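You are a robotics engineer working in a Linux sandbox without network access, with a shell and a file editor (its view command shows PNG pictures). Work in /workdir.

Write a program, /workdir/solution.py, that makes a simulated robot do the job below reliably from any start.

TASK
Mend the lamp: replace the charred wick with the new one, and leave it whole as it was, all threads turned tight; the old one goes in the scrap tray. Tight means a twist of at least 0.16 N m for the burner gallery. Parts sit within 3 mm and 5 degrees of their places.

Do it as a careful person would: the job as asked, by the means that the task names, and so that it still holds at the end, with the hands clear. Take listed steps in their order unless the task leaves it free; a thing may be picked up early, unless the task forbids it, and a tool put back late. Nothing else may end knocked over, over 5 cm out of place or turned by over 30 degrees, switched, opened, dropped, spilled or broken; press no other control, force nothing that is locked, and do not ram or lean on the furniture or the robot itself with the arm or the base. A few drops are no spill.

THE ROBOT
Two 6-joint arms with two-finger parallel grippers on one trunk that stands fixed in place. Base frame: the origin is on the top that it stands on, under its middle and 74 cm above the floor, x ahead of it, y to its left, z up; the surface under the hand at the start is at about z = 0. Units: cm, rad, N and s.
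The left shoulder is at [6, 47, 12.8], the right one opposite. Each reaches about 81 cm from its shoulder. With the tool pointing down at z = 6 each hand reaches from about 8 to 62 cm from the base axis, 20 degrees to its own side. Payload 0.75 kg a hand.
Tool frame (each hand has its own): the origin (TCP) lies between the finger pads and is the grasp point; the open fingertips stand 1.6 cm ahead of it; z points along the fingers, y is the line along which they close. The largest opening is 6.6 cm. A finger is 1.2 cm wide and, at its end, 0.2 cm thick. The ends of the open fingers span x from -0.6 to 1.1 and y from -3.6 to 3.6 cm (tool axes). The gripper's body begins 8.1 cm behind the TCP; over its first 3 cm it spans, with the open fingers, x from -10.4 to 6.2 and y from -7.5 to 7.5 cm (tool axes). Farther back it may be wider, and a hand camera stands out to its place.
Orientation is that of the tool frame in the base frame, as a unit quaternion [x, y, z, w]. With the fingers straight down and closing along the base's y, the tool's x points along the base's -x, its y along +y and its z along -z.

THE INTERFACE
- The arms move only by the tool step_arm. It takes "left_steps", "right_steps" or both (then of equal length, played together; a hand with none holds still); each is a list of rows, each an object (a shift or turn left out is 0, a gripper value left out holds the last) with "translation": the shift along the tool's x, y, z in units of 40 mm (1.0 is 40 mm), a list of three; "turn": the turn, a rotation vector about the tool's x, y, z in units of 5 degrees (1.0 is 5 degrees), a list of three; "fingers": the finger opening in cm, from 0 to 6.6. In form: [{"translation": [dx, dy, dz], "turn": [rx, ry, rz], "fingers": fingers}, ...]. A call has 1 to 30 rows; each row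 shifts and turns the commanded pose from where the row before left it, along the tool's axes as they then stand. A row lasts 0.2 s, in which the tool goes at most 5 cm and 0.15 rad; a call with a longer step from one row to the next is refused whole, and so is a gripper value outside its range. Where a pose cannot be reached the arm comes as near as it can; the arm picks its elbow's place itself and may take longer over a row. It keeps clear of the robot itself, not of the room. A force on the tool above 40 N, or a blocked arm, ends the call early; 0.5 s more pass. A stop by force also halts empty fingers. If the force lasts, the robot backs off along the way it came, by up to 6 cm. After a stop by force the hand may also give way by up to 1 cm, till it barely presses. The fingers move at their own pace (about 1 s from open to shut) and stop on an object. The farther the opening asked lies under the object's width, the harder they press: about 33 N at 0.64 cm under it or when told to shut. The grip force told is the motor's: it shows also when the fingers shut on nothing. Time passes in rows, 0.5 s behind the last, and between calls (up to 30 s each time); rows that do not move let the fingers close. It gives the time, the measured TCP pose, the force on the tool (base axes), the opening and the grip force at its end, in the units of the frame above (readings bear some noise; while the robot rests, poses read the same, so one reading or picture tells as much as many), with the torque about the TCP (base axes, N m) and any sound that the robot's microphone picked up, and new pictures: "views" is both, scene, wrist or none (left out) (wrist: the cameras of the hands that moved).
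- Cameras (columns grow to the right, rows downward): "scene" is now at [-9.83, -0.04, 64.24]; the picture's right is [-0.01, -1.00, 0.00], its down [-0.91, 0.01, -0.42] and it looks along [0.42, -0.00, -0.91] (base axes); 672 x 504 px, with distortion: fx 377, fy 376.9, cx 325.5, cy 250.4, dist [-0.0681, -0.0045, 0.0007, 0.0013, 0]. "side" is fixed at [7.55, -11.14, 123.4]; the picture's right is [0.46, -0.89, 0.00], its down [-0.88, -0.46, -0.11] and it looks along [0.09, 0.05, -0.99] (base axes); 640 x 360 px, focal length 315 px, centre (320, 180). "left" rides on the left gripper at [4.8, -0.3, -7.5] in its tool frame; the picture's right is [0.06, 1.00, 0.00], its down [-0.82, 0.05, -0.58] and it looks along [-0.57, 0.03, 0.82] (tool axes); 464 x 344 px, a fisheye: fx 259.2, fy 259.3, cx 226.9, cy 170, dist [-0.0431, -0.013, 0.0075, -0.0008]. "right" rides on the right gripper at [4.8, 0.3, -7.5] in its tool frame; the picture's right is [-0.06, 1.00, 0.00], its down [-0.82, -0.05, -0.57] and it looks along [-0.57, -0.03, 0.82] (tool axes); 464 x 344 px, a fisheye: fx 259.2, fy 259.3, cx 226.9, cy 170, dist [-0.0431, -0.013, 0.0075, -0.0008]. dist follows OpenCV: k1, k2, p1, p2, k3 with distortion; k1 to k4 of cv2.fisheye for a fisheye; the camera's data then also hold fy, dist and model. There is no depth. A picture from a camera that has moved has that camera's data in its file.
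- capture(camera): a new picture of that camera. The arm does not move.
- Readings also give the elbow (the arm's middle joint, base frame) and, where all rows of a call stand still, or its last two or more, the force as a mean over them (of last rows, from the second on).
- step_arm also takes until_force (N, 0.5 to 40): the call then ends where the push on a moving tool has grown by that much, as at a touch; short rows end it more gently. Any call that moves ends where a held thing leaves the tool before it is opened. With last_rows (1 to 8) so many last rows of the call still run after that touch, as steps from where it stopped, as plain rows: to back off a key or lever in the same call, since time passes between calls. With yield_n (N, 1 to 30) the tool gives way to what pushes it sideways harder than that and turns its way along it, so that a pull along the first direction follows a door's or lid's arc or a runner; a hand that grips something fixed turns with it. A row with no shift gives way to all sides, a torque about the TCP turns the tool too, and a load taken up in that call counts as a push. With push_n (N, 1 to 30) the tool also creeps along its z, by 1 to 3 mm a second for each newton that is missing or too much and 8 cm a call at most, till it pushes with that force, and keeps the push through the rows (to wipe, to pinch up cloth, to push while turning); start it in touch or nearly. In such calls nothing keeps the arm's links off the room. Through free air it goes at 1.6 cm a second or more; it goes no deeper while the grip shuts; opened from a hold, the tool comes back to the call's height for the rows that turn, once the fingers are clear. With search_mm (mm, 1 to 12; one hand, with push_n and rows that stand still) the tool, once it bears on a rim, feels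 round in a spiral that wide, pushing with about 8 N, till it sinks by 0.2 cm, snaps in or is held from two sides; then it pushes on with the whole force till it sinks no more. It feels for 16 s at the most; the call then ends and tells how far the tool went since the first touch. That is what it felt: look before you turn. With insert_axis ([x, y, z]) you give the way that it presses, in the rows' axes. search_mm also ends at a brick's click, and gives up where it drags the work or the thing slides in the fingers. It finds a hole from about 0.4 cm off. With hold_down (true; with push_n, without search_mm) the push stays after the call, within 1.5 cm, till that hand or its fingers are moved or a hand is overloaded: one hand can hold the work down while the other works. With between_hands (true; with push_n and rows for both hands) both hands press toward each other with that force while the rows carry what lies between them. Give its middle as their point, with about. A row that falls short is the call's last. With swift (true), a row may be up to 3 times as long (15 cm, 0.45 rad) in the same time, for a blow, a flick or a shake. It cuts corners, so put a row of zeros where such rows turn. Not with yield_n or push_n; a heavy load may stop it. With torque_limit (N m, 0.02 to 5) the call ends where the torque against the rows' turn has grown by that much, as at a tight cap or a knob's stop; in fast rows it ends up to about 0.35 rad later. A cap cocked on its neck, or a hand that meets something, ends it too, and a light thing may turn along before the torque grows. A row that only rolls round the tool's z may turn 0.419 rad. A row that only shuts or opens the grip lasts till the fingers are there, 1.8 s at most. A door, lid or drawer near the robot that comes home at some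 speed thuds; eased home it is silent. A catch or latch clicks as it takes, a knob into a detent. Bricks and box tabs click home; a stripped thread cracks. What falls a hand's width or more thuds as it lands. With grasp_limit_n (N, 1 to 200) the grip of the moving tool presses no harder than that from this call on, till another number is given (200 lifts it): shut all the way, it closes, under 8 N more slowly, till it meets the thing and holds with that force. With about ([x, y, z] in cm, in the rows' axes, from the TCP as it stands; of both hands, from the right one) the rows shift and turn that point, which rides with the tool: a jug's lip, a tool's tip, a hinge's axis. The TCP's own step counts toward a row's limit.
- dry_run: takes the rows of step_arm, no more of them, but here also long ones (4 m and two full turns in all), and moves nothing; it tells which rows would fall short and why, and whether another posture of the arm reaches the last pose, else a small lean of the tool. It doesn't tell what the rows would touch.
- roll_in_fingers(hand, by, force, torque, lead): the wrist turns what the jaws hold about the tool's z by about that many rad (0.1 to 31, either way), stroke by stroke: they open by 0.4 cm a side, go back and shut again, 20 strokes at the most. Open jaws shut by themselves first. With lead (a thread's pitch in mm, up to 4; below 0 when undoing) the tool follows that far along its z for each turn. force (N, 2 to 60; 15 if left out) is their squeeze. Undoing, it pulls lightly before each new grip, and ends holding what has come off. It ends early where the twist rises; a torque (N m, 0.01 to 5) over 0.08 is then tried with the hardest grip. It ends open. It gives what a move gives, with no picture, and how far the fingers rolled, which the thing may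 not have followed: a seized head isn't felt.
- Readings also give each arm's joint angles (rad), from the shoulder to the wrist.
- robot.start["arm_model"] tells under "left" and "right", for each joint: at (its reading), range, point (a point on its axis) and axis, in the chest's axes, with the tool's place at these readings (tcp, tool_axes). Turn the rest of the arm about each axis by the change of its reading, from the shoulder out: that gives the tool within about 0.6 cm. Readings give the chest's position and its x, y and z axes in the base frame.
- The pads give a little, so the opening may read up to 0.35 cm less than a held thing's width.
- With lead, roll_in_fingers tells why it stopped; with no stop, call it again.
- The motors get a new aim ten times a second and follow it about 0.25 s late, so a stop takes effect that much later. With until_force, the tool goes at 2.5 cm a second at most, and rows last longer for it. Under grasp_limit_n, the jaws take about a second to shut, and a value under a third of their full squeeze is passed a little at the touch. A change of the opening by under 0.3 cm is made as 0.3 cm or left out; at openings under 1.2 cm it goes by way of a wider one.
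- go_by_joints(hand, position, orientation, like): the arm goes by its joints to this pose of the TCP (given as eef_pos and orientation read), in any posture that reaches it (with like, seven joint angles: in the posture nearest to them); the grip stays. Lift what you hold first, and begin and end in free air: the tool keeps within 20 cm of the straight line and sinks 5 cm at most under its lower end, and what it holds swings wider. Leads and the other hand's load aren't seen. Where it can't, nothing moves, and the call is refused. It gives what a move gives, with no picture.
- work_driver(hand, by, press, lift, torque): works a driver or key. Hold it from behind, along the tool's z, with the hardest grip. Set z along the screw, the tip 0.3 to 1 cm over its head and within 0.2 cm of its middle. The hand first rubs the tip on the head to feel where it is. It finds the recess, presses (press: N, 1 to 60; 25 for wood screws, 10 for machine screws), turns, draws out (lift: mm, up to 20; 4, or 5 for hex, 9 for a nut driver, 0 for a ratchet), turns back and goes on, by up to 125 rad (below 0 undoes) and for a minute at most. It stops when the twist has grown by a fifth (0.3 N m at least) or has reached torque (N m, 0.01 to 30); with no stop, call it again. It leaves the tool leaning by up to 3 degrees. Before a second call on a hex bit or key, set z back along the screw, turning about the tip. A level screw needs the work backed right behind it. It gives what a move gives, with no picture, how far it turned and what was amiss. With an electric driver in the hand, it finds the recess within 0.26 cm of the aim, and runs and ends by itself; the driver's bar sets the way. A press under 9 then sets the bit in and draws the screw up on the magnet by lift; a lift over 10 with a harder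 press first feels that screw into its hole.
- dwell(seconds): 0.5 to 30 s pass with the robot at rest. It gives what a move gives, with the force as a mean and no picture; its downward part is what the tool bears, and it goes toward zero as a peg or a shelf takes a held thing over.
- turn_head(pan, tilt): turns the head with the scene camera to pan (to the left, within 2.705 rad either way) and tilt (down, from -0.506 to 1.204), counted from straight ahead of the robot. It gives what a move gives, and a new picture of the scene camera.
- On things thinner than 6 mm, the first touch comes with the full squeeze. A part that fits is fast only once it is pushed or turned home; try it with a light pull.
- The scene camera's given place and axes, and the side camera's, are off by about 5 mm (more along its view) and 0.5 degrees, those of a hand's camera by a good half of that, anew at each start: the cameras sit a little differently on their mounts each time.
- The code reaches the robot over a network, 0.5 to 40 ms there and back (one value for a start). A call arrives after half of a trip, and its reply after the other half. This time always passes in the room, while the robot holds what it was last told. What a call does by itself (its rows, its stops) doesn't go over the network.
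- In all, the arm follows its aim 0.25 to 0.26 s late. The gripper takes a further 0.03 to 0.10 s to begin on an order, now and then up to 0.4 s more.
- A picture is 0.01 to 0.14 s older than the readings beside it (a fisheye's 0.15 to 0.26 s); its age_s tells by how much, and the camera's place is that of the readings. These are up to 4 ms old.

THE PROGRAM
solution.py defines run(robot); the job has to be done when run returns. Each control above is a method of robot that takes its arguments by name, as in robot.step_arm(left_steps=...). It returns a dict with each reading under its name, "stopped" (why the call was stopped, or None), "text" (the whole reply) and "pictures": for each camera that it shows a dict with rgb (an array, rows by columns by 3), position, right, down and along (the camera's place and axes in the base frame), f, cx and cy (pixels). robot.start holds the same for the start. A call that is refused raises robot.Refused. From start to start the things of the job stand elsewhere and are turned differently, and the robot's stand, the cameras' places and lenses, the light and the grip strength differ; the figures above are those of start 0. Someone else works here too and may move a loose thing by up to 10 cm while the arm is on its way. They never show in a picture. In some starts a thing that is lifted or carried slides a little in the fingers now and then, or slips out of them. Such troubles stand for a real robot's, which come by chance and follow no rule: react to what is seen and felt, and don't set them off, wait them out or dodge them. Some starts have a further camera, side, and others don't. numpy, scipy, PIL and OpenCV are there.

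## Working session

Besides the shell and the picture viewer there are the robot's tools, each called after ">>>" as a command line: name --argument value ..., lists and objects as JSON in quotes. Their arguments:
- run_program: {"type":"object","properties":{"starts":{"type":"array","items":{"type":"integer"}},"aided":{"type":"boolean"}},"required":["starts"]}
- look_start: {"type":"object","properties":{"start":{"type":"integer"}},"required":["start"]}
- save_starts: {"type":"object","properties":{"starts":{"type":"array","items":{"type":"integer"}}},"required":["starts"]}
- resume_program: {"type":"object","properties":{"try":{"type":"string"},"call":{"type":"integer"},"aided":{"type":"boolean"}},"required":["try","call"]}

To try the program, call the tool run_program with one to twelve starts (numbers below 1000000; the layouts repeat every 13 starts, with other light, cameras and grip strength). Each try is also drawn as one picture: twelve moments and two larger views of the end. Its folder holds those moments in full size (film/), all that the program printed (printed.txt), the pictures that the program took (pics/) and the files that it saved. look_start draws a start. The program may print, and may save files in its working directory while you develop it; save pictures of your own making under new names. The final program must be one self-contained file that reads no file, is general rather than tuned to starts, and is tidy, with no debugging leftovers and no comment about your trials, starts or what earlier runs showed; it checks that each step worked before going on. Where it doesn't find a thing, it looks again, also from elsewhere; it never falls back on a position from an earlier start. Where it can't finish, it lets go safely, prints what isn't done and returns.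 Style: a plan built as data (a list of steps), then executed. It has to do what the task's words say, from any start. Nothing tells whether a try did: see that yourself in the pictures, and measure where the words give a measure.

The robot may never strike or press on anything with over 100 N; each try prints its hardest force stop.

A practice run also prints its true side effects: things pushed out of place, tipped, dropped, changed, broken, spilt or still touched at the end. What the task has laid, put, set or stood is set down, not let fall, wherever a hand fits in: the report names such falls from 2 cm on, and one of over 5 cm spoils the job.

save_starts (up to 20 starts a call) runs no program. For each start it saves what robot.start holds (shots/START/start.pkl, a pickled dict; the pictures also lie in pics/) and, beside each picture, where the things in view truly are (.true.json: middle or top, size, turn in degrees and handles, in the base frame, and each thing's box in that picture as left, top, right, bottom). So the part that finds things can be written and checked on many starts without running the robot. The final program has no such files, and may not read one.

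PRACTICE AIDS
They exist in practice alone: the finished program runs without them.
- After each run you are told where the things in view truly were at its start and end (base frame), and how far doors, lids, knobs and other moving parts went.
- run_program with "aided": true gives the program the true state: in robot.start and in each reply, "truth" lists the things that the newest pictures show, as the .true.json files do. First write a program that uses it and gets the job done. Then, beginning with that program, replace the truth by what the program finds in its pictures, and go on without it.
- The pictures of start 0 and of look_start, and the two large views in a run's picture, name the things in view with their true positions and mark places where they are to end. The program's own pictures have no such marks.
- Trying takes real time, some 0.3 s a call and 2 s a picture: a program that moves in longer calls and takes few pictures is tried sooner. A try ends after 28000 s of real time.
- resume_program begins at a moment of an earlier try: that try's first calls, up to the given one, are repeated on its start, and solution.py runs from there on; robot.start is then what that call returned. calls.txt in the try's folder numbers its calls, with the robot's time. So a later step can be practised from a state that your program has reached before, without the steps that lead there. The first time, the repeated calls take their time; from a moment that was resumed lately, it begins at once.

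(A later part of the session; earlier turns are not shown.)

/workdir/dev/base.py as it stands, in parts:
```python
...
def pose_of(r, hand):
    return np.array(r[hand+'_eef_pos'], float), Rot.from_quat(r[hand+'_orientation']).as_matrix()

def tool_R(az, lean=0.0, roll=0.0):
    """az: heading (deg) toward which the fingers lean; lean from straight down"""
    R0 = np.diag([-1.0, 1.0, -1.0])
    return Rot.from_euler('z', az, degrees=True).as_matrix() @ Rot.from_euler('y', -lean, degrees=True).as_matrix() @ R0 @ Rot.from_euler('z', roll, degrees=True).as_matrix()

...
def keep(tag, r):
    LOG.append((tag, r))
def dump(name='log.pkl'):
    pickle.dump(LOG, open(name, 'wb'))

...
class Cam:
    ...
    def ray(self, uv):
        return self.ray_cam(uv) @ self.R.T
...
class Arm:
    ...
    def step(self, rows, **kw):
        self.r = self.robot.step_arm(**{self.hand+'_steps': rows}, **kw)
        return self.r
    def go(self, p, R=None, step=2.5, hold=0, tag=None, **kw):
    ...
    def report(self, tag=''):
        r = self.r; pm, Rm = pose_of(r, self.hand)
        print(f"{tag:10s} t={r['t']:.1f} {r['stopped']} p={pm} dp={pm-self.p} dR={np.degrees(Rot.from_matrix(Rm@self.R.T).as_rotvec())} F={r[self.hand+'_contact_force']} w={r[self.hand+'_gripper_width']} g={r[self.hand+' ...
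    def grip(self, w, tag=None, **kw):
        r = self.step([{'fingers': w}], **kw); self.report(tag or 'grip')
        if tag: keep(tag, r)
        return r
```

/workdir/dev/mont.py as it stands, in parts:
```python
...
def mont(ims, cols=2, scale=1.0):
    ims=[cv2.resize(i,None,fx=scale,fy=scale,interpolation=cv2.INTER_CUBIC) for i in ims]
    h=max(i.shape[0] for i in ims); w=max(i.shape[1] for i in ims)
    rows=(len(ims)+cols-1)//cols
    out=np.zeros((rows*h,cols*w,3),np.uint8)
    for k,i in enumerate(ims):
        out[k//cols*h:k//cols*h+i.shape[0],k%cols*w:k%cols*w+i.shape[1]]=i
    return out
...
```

View /workdir/view/a.png

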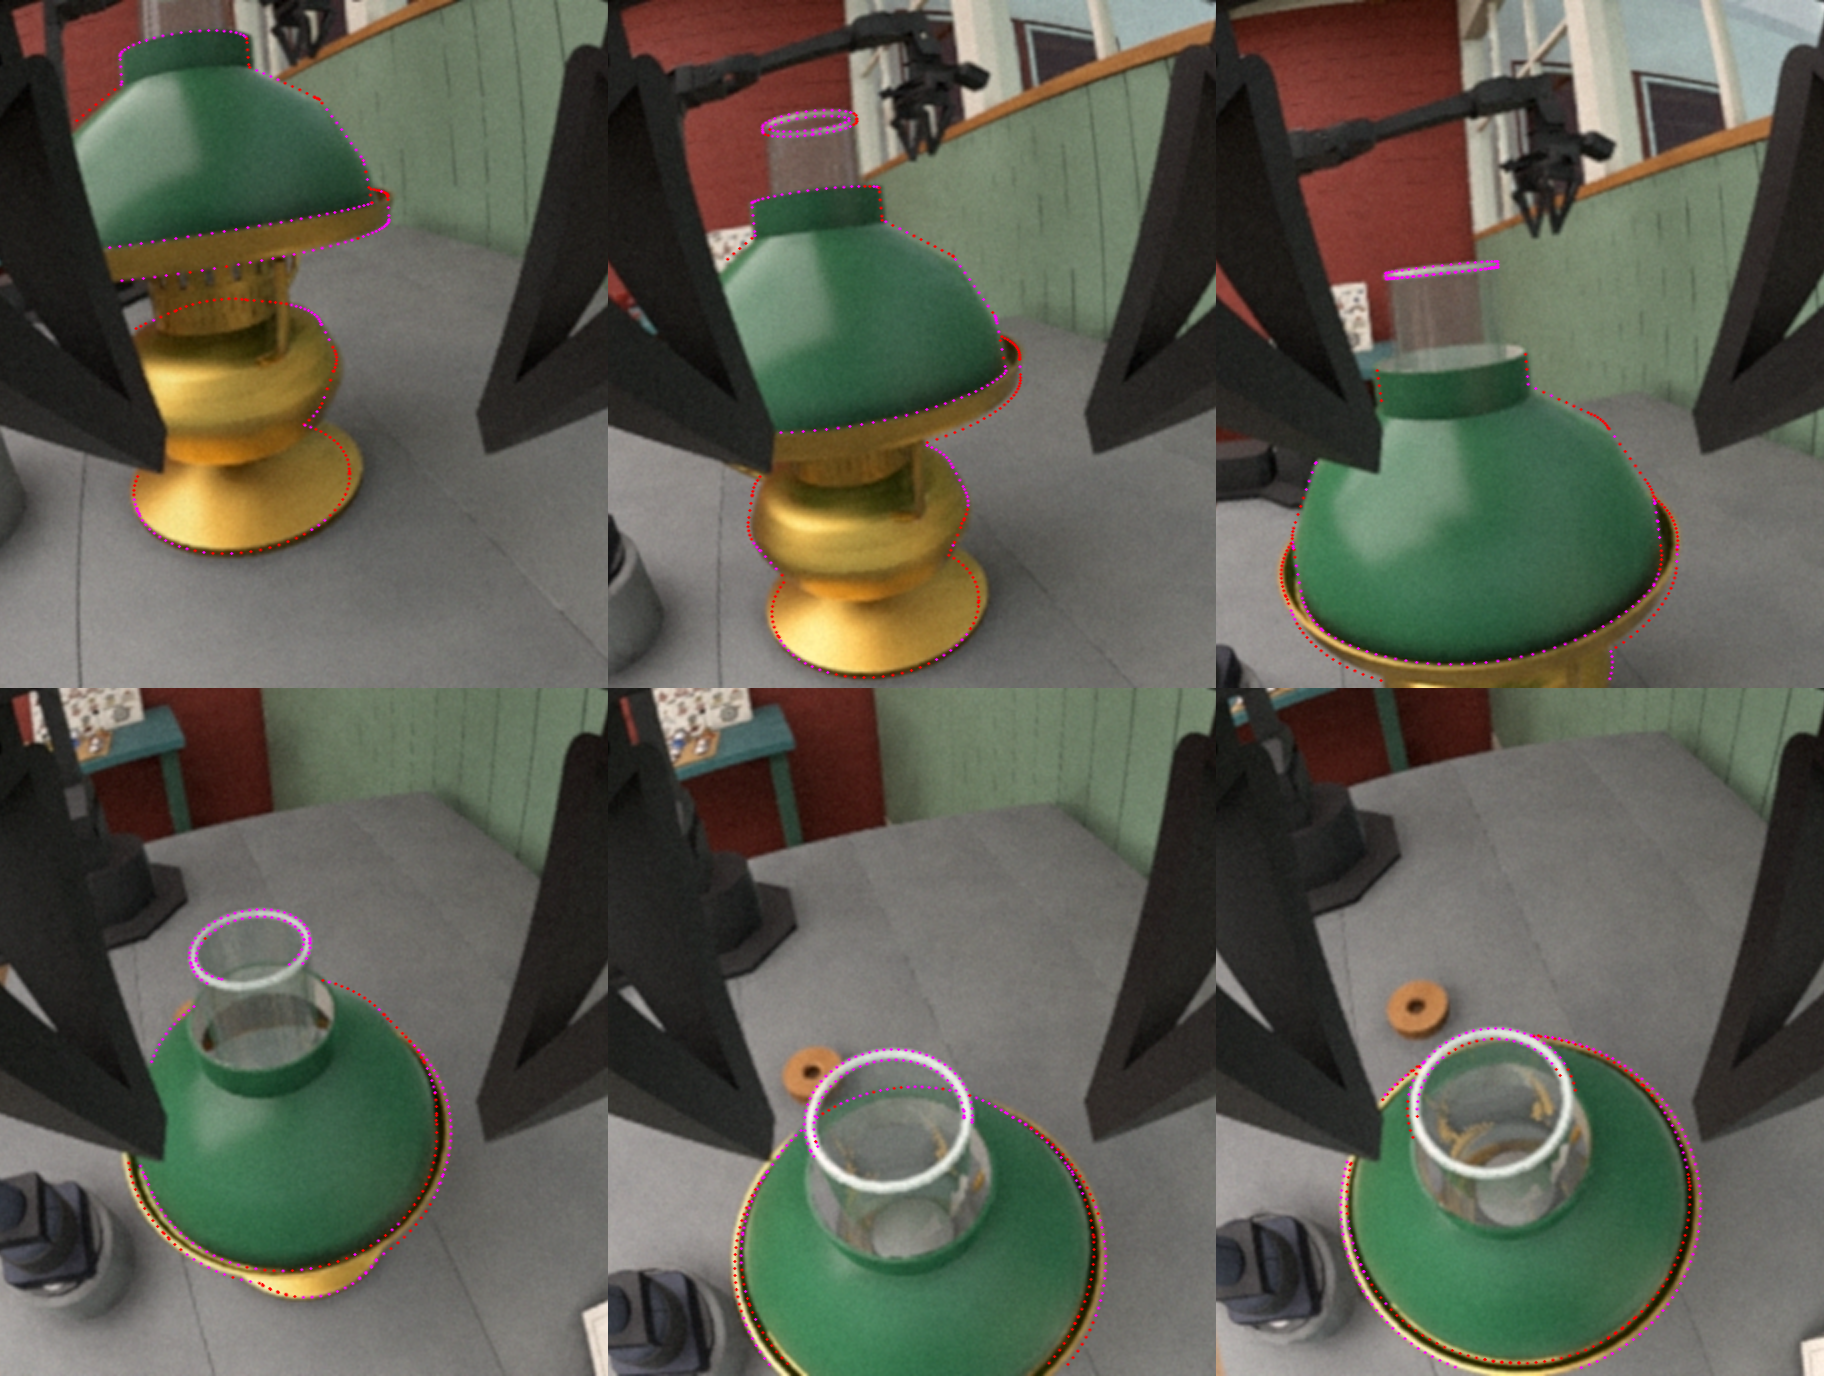

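View /workdir/view/b.png

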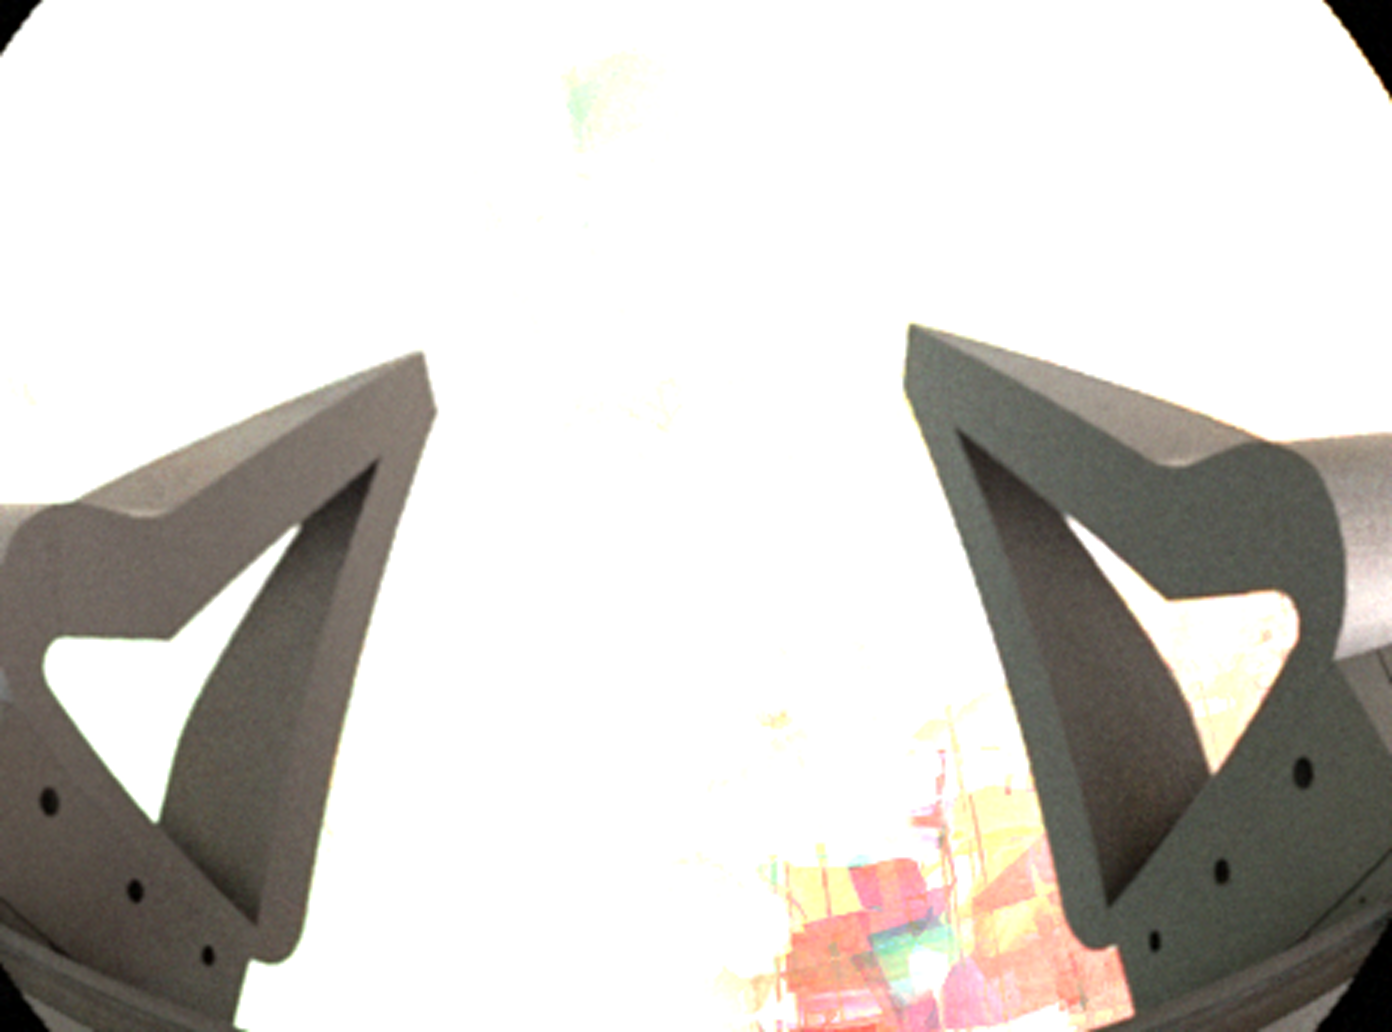

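```bash
cd /workdir; cat > dev/look3.py <<'EOF'
import sys; sys.path.insert(0,'dev')
from fit import *; from mont import *
ims=[]
for s in range(13):
    st=pickle.load(open(f'shots/{s}/start.pkl','rb'))
    print(s,'cams',list(st['pictures']), 'scene',st['pictures']['scene']['position'].round(1),round(st['pictures']['scene']['f']),st['pictures']['scene']['rgb'].shape[:2],st.get('head pan, tilt'), st['left_eef_pos'], st['right_eef_pos'], st['chest position'])
    for h in ('left','right'):
        cam=Cam(st['pictures'][h]); p,R=pose_of(st,h)
        print('    ',h,R.T@(cam.p-p),(R.T@cam.R)[:,2].round(3),(R.T@cam.R)[:,0].round(3),cam.f,cam.c,cam.rgb.shape,cam.model,st[h+'_gripper_width'], st['arm_model'][h]['point'][1], st[h+'_orientation'])
        ims.append(cam.rgb[...,::-1])
cv2.imwrite('view/a.png',mont(ims[:24],6,0.6))
st=pickle.load(open(f'shots/0/start.pkl','rb'))
cam=Cam(st['pictures']['right']); p,R=pose_of(st,'right')
o=R.T@(cam.p-p)
for uv,y in [((140.7,117),-3.3),((145,136.5),-3.3),((303.3,107.7),3.3),((301.2,128.5),3.3),((99,315),-3.3),((355,308),3.3)]:
    d=R.T@cam.ray(np.array(uv)); print(uv,o+d*(y-o[1])/d[1])
EOF
python3 dev/look3.py
```

```text
0 cams ['scene', 'right', 'left', 'side'] scene [-9.8 -0.  64.2] 377 (504, 672) [-0.007, 1.141] [39.65, 46.91, 30.38] [28.27, -21.32, 30.87] [0.01, -0.02, 12.8]
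     left [ 4.73 -0.34 -7.5 ] [-0.57  0.04  0.82] [ 0.06  1.   -0.  ] [259.2 259.3] [226.9 170. ] (344, 464, 3) fisheye 6.6 [6.0, 47.0, 0.0] [0.001, 1.0, 0.001, -0.011]
     right [ 4.75  0.34 -7.51] [-0.57 -0.03  0.82] [-0.06  1.   -0.  ] [259.2 259.3] [226.9 170. ] (344, 464, 3) fisheye 6.6 [6.0, -47.0, 0.0] [-0.002, 1.0, -0.007, -0.006]
1 cams ['scene', 'right', 'left', 'side'] scene [-9.6 -1.6 64.6] 400 (504, 672) [-0.25, 1.082] [39.67, 47.11, 30.21] [37.1, -41.79, 30.94] [0.0, 0.0, 12.81]
     left [ 4.82 -0.27 -7.53] [-0.57  0.03  0.82] [0.06 1.   0.  ] [259.2 259.3] [226.9 170. ] (344, 464, 3) fisheye 6.61 [6.0, 47.0, 0.0] [0.001, 1.0, 0.002, -0.01]
     right [ 4.7   0.22 -7.54] [-0.57 -0.03  0.82] [-0.06  1.   -0.  ] [259.2 259.3] [226.9 170. ] (344, 464, 3) fisheye 6.61 [6.0, -47.0, 0.0] [0.0, 1.0, -0.002, -0.008]
2 cams ['scene', 'right', 'left', 'side'] scene [-9.1 -1.4 65. ] 341 (504, 672) [-0.204, 1.025] [39.66, 46.83, 30.32] [29.8, -38.85, 30.99] [-0.01, 0.02, 12.81]
     left [ 4.72 -0.33 -7.51] [-0.58  0.04  0.82] [0.06 1.   0.  ] [259.2 259.3] [226.9 170. ] (344, 464, 3) fisheye 6.6 [6.0, 47.0, 0.0] [0.001, 1.0, 0.002, -0.01]
     right [ 4.72  0.32 -7.53] [-0.57 -0.03  0.82] [-0.06  1.   -0.  ] [259.2 259.3] [226.9 170. ] (344, 464, 3) fisheye 6.6 [6.0, -47.0, 0.0] [0.0, 1.0, -0.002, -0.008]
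3 cams ['scene', 'right', 'left', 'side'] scene [-9.3 -1.2 64.6] 398 (504, 672) [-0.178, 1.065] [30.02, 47.13, 32.77] [29.14, -20.08, 33.21] [0.0, 0.0, 12.8]
     left [ 4.84 -0.22 -7.47] [-0.58  0.03  0.82] [0.06 1.   0.  ] [259.2 259.3] [226.9 170. ] (344, 464, 3) fisheye 6.59 [6.0, 47.0, 0.0] [0.0, 1.0, 0.0, -0.009]
     right [ 4.77  0.22 -7.54] [-0.57 -0.04  0.82] [-0.06  1.    0.  ] [259.2 259.3] [226.9 170. ] (344, 464, 3) fisheye 6.59 [6.0, -47.0, 0.0] [-0.003, 1.0, -0.007, -0.005]
4 cams ['scene', 'right', 'left', 'side'] scene [-9.8  0.6 64.3] 354 (504, 672) [0.094, 1.136] [28.15, 6.84, 30.7] [29.12, -20.09, 30.85] [-0.02, -0.01, 12.81]
     left [ 4.75 -0.22 -7.52] [-0.57  0.03  0.82] [0.06 1.   0.  ] [259.2 259.3] [226.9 170. ] (344, 464, 3) fisheye 6.59 [6.0, 47.0, 0.0] [0.003, 1.0, 0.01, -0.005]
     right [ 4.73  0.26 -7.47] [-0.57 -0.03  0.82] [-0.06  1.   -0.  ] [259.2 259.3] [226.9 170. ] (344, 464, 3) fisheye 6.59 [6.0, -47.0, 0.0] [-0.002, 1.0, -0.008, -0.006]
5 cams ['scene', 'right', 'left', 'side'] scene [-10.2  -1.9  64.2] 378 (504, 672) [-0.314, 1.155] [25.99, 12.76, 30.82] [25.88, -12.8, 30.83] [0.0, -0.0, 12.79]
     left [ 4.72 -0.38 -7.47] [-0.57  0.03  0.82] [0.06 1.   0.  ] [259.2 259.3] [226.9 170. ] (344, 464, 3) fisheye 6.59 [6.0, 47.0, 0.0] [0.003, 1.0, 0.009, -0.005]
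     right [ 4.71  0.36 -7.55] [-0.57 -0.04  0.82] [-0.06  1.    0.  ] [259.2 259.3] [226.9 170. ] (344, 464, 3) fisheye 6.59 [6.0, -47.0, 0.0] [-0.004, 1.0, -0.008, -0.005]
6 cams ['scene', 'right', 'left', 'side'] scene [-10.   -2.2  64.4] 378 (504, 672) [-0.344, 1.107] [39.63, 47.07, 30.22] [34.8, -35.62, 30.96] [0.01, -0.02, 12.79]
     left [ 4.81 -0.32 -7.48] [-0.57  0.03  0.82] [0.06 1.   0.  ] [259.2 259.3] [226.9 170. ] (344, 464, 3) fisheye 6.59 [6.0, 47.0, 0.0] [-0.002, 1.0, 0.001, -0.01]
     right [ 4.69  0.28 -7.55] [-0.57 -0.04  0.82] [-0.06  1.    0.  ] [259.2 259.3] [226.9 170. ] (344, 464, 3) fisheye 6.59 [6.0, -47.0, 0.0] [-0.001, 1.0, -0.002, -0.008]
7 cams ['scene', 'right', 'left', 'side'] scene [-18.6 -26.7 118.4] 526 (504, 672) None [30.04, 47.02, 32.42] [29.85, -35.46, 36.5] [0.01, 0.01, 12.8]
     left [ 4.67 -0.24 -7.52] [-0.57  0.04  0.82] [ 0.06  1.   -0.  ] [259.2 259.3] [226.9 170. ] (344, 464, 3) fisheye 6.59 [6.0, 47.0, 0.0] [0.002, 1.0, 0.001, -0.007]
     right [ 4.81  0.31 -7.5 ] [-0.58 -0.03  0.82] [-0.06  1.    0.  ] [259.2 259.3] [226.9 170. ] (344, 464, 3) fisheye 6.59 [6.0, -47.0, 0.0] [0.0, 1.0, -0.003, -0.008]
8 cams ['scene', 'right', 'left', 'side'] scene [-10.1   0.   64. ] 380 (504, 672) [0.005, 1.176] [27.01, 10.38, 30.76] [25.32, -13.89, 33.05] [-0.01, -0.01, 12.79]
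     left [ 4.69 -0.31 -7.5 ] [-0.57  0.03  0.82] [0.06 1.   0.  ] [259.2 259.3] [226.9 170. ] (344, 464, 3) fisheye 6.6 [6.0, 47.0, 0.0] [0.003, 1.0, 0.01, -0.005]
     right [ 4.78  0.35 -7.54] [-0.57 -0.04  0.82] [-0.06  1.   -0.  ] [259.2 259.3] [226.9 170. ] (344, 464, 3) fisheye 6.6 [6.0, -47.0, 0.0] [-0.003, 1.0, -0.008, -0.006]
9 cams ['scene', 'right', 'left', 'side'] scene [-10.5  -1.8  64. ] 391 (504, 672) [-0.323, 1.185] [30.06, 46.98, 33.63] [28.45, -21.01, 34.2] [0.01, 0.01, 12.79]
     left [ 4.68 -0.34 -7.5 ] [-0.57  0.03  0.82] [0.06 1.   0.  ] [259.2 259.3] [226.9 170. ] (344, 464, 3) fisheye 6.59 [6.0, 47.0, 0.0] [0.003, 1.0, 0.0, -0.007]
     right [ 4.77  0.35 -7.56] [-0.57 -0.04  0.82] [-0.06  1.   -0.  ] [259.2 259.3] [226.9 170. ] (344, 464, 3) fisheye 6.59 [6.0, -47.0, 0.0] [-0.003, 1.0, -0.007, -0.007]
10 cams ['scene', 'right', 'left', 'side'] scene [-10.   -1.1  64.1] 397 (504, 672) [-0.187, 1.155] [39.63, 46.98, 30.19] [35.44, -46.47, 30.94] [-0.0, -0.01, 12.82]
     left [ 4.7  -0.26 -7.52] [-0.57  0.04  0.82] [ 0.06  1.   -0.  ] [259.2 259.3] [226.9 170. ] (344, 464, 3) fisheye 6.61 [6.0, 47.0, 0.0] [0.003, 1.0, 0.002, -0.01]
     right [ 4.8   0.29 -7.54] [-0.57 -0.03  0.82] [-0.06  1.   -0.  ] [259.2 259.3] [226.9 170. ] (344, 464, 3) fisheye 6.61 [6.0, -47.0, 0.0] [0.0, 1.0, -0.002, -0.008]
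11 cams ['scene', 'right', 'left', 'side'] scene [-10.6  -4.2  64.8] 389 (504, 672) [-0.663, 1.052] [30.01, 47.08, 32.4] [33.46, -38.12, 30.96] [0.0, 0.01, 12.8]
     left [ 4.75 -0.35 -7.49] [-0.57  0.03  0.82] [0.06 1.   0.  ] [259.2 259.3] [226.9 170. ] (344, 464, 3) fisheye 6.6 [6.0, 47.0, 0.0] [0.001, 1.0, 0.0, -0.008]
     right [ 4.71  0.31 -7.53] [-0.57 -0.03  0.82] [-0.06  1.   -0.  ] [259.2 259.3] [226.9 170. ] (344, 464, 3) fisheye 6.6 [6.0, -47.0, 0.0] [0.0, 1.0, -0.004, -0.008]
12 cams ['scene', 'right', 'left', 'side'] scene [-10.2   0.6  64. ] 343 (504, 672) [0.105, 1.18] [28.43, 6.03, 30.72] [29.4, -19.67, 33.54] [0.0, -0.0, 12.8]
     left [ 4.77 -0.21 -7.5 ] [-0.57  0.04  0.82] [0.06 1.   0.  ] [259.2 259.3] [226.9 170. ] (344, 464, 3) fisheye 6.6 [6.0, 47.0, 0.0] [0.003, 1.0, 0.002, -0.001]
     right [ 4.78  0.22 -7.54] [-0.57 -0.03  0.82] [-0.06  1.    0.  ] [259.2 259.3] [226.9 170. ] (344, 464, 3) fisheye 6.6 [6.0, -47.0, 0.0] [-0.003, 1.0, -0.008, -0.006]
(140.7, 117) [ 1.08 -3.3   1.68]
(145, 136.5) [ 0.19 -3.3   1.68]
(303.3, 107.7) [0.85 3.3  2.25]
(301.2, 128.5) [-0.15  3.3   2.33]
(99, 315) [-1.08 -3.3  -5.42]
(355, 308) [-1.36  3.3  -5.27]
```

View /workdir/view/a.png

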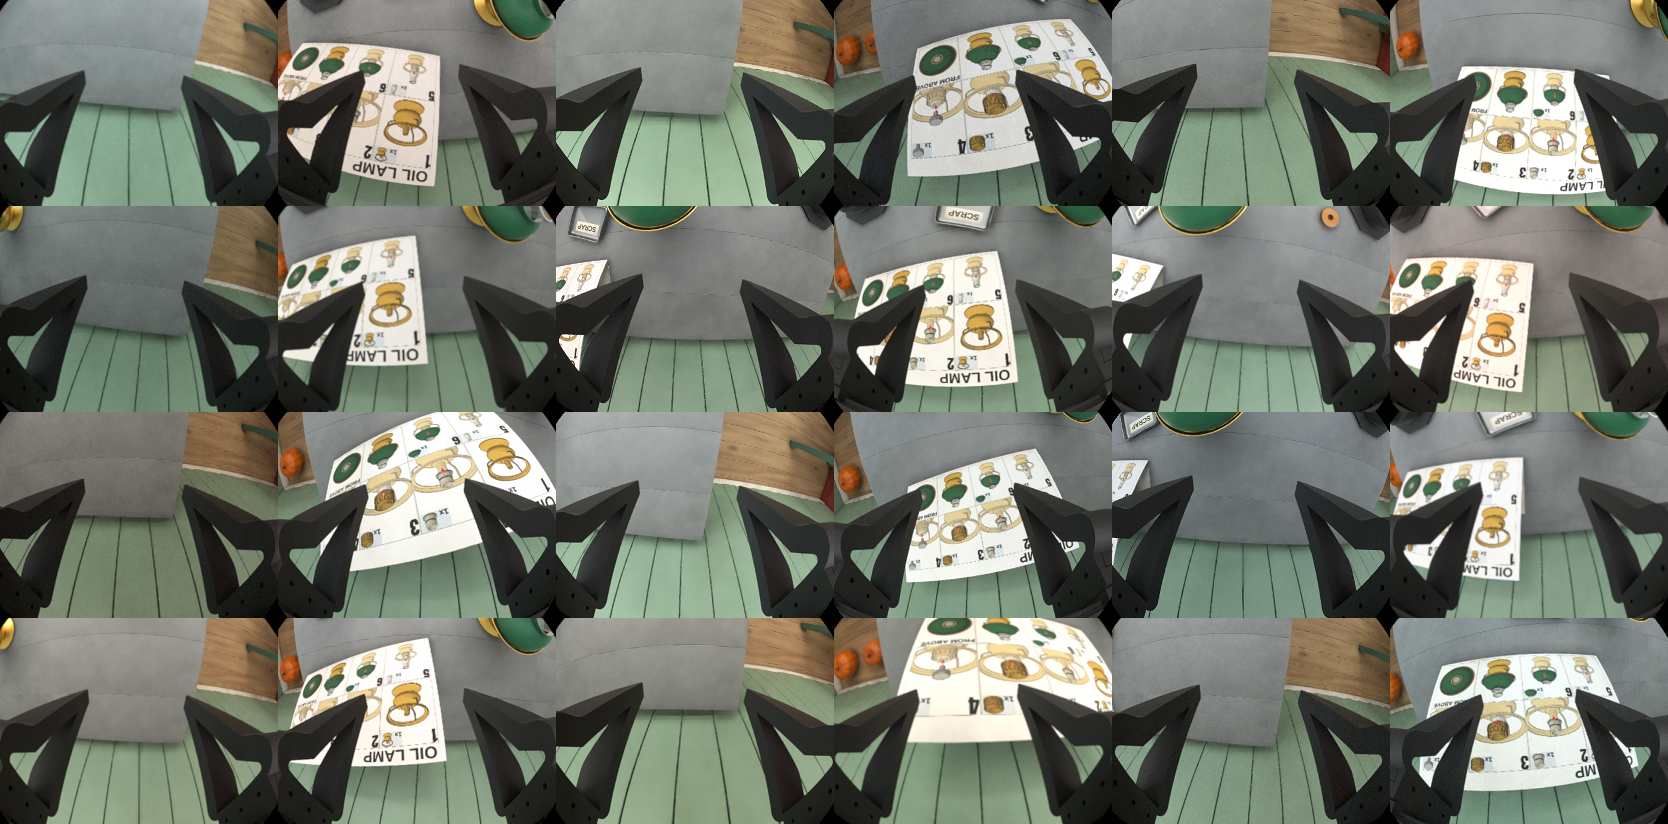

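```bash
cd /workdir; cat > dev/e3.py <<'EOF'
def run(robot):
    V = dict(views='wrist', hold=1)
    for hand, s in (('right', 1), ('left', -1)):
        a = Arm(robot, hand)
        a.go((26,-24*s,30), tool_R(50*s,0))
        a.go((28,-17*s,14), tool_R(50*s,-15))
        for w in (6.6, 5, 3.5, 2, 0.6, 0):
            a.step([{'fingers': w}])
            keep('finger_'+hand, a.step([{}], views='wrist')); a.report('finger')
        a.grip(6.6)
        a.go((24,-20*s,29), tool_R(75*s,0))
        a.go((17.8,-1.2-4*s,28), tool_R(75*s,5), tag='lamp_'+hand, **V)
        for roll in (0, 40, 80, 40, 0, -40, -80):
            a.go((17.8,-1.2-1*s,27.5), tool_R(75*s,5,roll), tag='lamp_'+hand, **V)
        a.go((17.8,-1.2-8*s,28), tool_R(75*s,5), tag='lamp_'+hand, **V)
        a.go((17.8,-1.2-13*s,22), tool_R(75*s,10), tag='lamp_'+hand, **V)
        a.go((17.8,-1.2-16*s,15), tool_R(75*s,25), tag='lamp_'+hand, **V)
        a.go((17.8,-1.2-17*s,9), tool_R(75*s,40), tag='lamp_'+hand, **V)
        a.go((17.8,-1.2-14*s,20), tool_R(75*s,10), tag='lamp_'+hand, **V)
        if hand == 'right':
            for ax in range(3):
                for d in [0.1]*8+[-0.1]*12:
                    v = np.zeros(3); v[ax] = d
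                    a.go(a.p+v)
        a.go((24,-30*s,30), tool_R(50*s,0))
    dump()
EOF
cat dev/base.py dev/e3.py > solution.py
```

```text
(no output)
```

>>> run_program --starts '[0]' --aided true

```text
start 0: the program ran to its end; ended at 134 s after 120 calls; force stops 0; side effects: none; picture: runs/004_start0/film.png
truly, at the start (base frame, cm): lamp base middle [17.8, -1.2, 7.0], turned -109.0 degrees; new wick middle [1.2, -15.1, 1.8], turned -102.0 degrees; lamp chimney middle [17.8, -1.2, 17.9], turned -109.0 degrees; lamp shade middle [17.8, -1.2, 17.3], turned -109.0 degrees; flame spreader middle [17.8, -1.2, 13.9], turned -109.0 degrees; scrap top [10.9, -23.5, 0.4], turned -89.0 degrees; leaflet middle [38.3, -39.1, 13.3], turned -102.0 degrees; scrap tray middle [10.9, -23.5, 1.1], turned -89.0 degrees
truly, at the end (base frame, cm): lamp base middle [17.8, -1.2, 7.0], turned -109.0 degrees; new wick middle [1.2, -15.1, 1.8], turned -102.0 degrees; lamp chimney middle [17.8, -1.2, 17.9], turned 173.0 degrees; lamp shade middle [17.8, -0.9, 17.3], turned -108.0 degrees; flame spreader middle [17.8, -1.2, 13.9], turned -109.0 degrees; scrap top [10.9, -23.5, 0.4], turned -89.0 degrees; leaflet middle [38.3, -39.1, 13.3], turned -102.0 degrees; wooden holder middle [14.5, 20.0, 0.8], turned -121.0 degrees; scrap tray middle [10.9, -23.5, 1.1], turned -89.0 degrees
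0.2] w=4.99 g=0.0
finger     t=98.3 None p=[28.38 17.33 13.73] dp=[ 0.38  0.33 -0.27] dR=[ 0.97 -0.6  -0.06] F=[-1.8, 3.2, 0.1] w=3.49 g=0.0
finger     t=100.0 None p=[28.36 17.29 13.74] dp=[ 0.36  0.29 -0.26] dR=[ 0.91 -0.45 -0.05] F=[-5.6, 7.8, -0.8] w=1.99 g=0.2
finger     t=101.7 None p=[28.35 17.26 13.74] dp=[ 0.35  0.26 -0.26] dR=[ 0.91 -0.45 -0.05] F=[-2.7, 3.2, 0.7] w=0.6 g=0.1
finger     t=103.4 None p=[28.4  17.18 13.72] dp=[ 0.4   0.18 -0.28] dR=[ 0.76 -0.52  0.01] F=[0.7, -0.2, 1.3] w=0.0 g=25.8
grip       t=104.9 None p=[28.39 17.22 13.72] dp=[ 0.39  0.22 -0.28] dR=[ 0.87 -0.56 -0.05] F=[-1.1, 2.7, -1.2] w=6.6 g=0.1
           t=106.9 None p=[24.09 20.04 27.82] dp=[ 0.09  0.04 -1.18] dR=[1.88 0.   0.53] F=[-0.8, -0.7, -5.7] w=6.6 g=0.0
lamp_left  t=109.2 None p=[17.91  2.97 27.23] dp=[ 0.11  0.17 -0.77] dR=[ 1.28 -0.89  0.01] F=[-3.2, 14.2, -9.7] w=6.6 g=0.1
lamp_left  t=110.4 None p=[17.94 -0.04 26.69] dp=[ 0.14  0.16 -0.81] dR=[ 1.36 -0.96  0.1 ] F=[-2.8, 18.4, -10.9] w=6.6 g=0.0
lamp_left  t=112.3 None p=[17.99 -0.24 26.75] dp=[ 0.19 -0.04 -0.75] dR=[ 1.09 -0.92  0.71] F=[1.2, -4.2, 3.7] w=6.6 g=0.3
lamp_left  t=114.3 None p=[18.   -0.38 26.59] dp=[ 0.2  -0.18 -0.91] dR=[ 0.98 -0.95  0.48] F=[3.6, -11.8, 7.3] w=6.6 g=0.0
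lamp_left  t=116.2 None p=[17.91 -0.21 26.71] dp=[ 0.11 -0.01 -0.79] dR=[ 1.55 -0.8  -0.11] F=[-3.8, 18.6, -10.8] w=6.6 g=0.1
lamp_left  t=118.2 None p=[17.9  -0.22 26.77] dp=[ 0.1  -0.02 -0.73] dR=[ 1.6  -0.86 -0.15] F=[-1.2, 14.0, -6.6] w=6.6 g=0.0
lamp_left  t=120.2 None p=[17.86 -0.3  26.71] dp=[ 0.06 -0.1  -0.79] dR=[ 1.39 -0.88 -0.26] F=[-1.2, 6.2, -3.5] w=6.6 g=0.2
lamp_left  t=122.2 None p=[17.91 -0.39 26.39] dp=[ 0.11 -0.19 -1.11] dR=[ 1.37 -0.93 -0.24] F=[3.5, -15.0, 8.5] w=6.6 g=0.0
lamp_left  t=125.3 None p=[17.77  6.34 26.93] dp=[-0.03 -0.46 -1.07] dR=[ 1.57 -0.68  0.25] F=[3.9, -13.7, 6.9] w=6.6 g=0.0
lamp_left  t=126.8 None p=[17.79 11.65 21.27] dp=[-0.01 -0.15 -0.73] dR=[ 1.43 -0.79 -0.07] F=[2.1, -10.9, 3.6] w=6.6 g=0.1
lamp_left  t=128.4 None p=[17.7  14.9  14.42] dp=[-0.1   0.1  -0.58] dR=[ 1.11 -0.46 -0.05] F=[2.0, -8.2, 1.5] w=6.6 g=0.1
lamp_left  t=129.8 None p=[17.75 15.72  8.95] dp=[-0.05 -0.08 -0.05] dR=[ 0.26 -1.01 -0.26] F=[-0.8, -1.8, 5.0] w=6.6 g=0.1
lamp_left  t=131.6 None p=[17.92 13.31 19.28] dp=[ 0.12  0.51 -0.72] dR=[ 1.02 -0.75  0.08] F=[-1.5, 9.7, -4.8] w=6.6 g=0.0
           t=134.0 None p=[23.75 30.19 29.22] dp=[-0.25  0.19 -0.78] dR=[ 1.07  0.13 -0.05] F=[-1.0, -0.5, -5.8] w=6.6 g=0.0
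```

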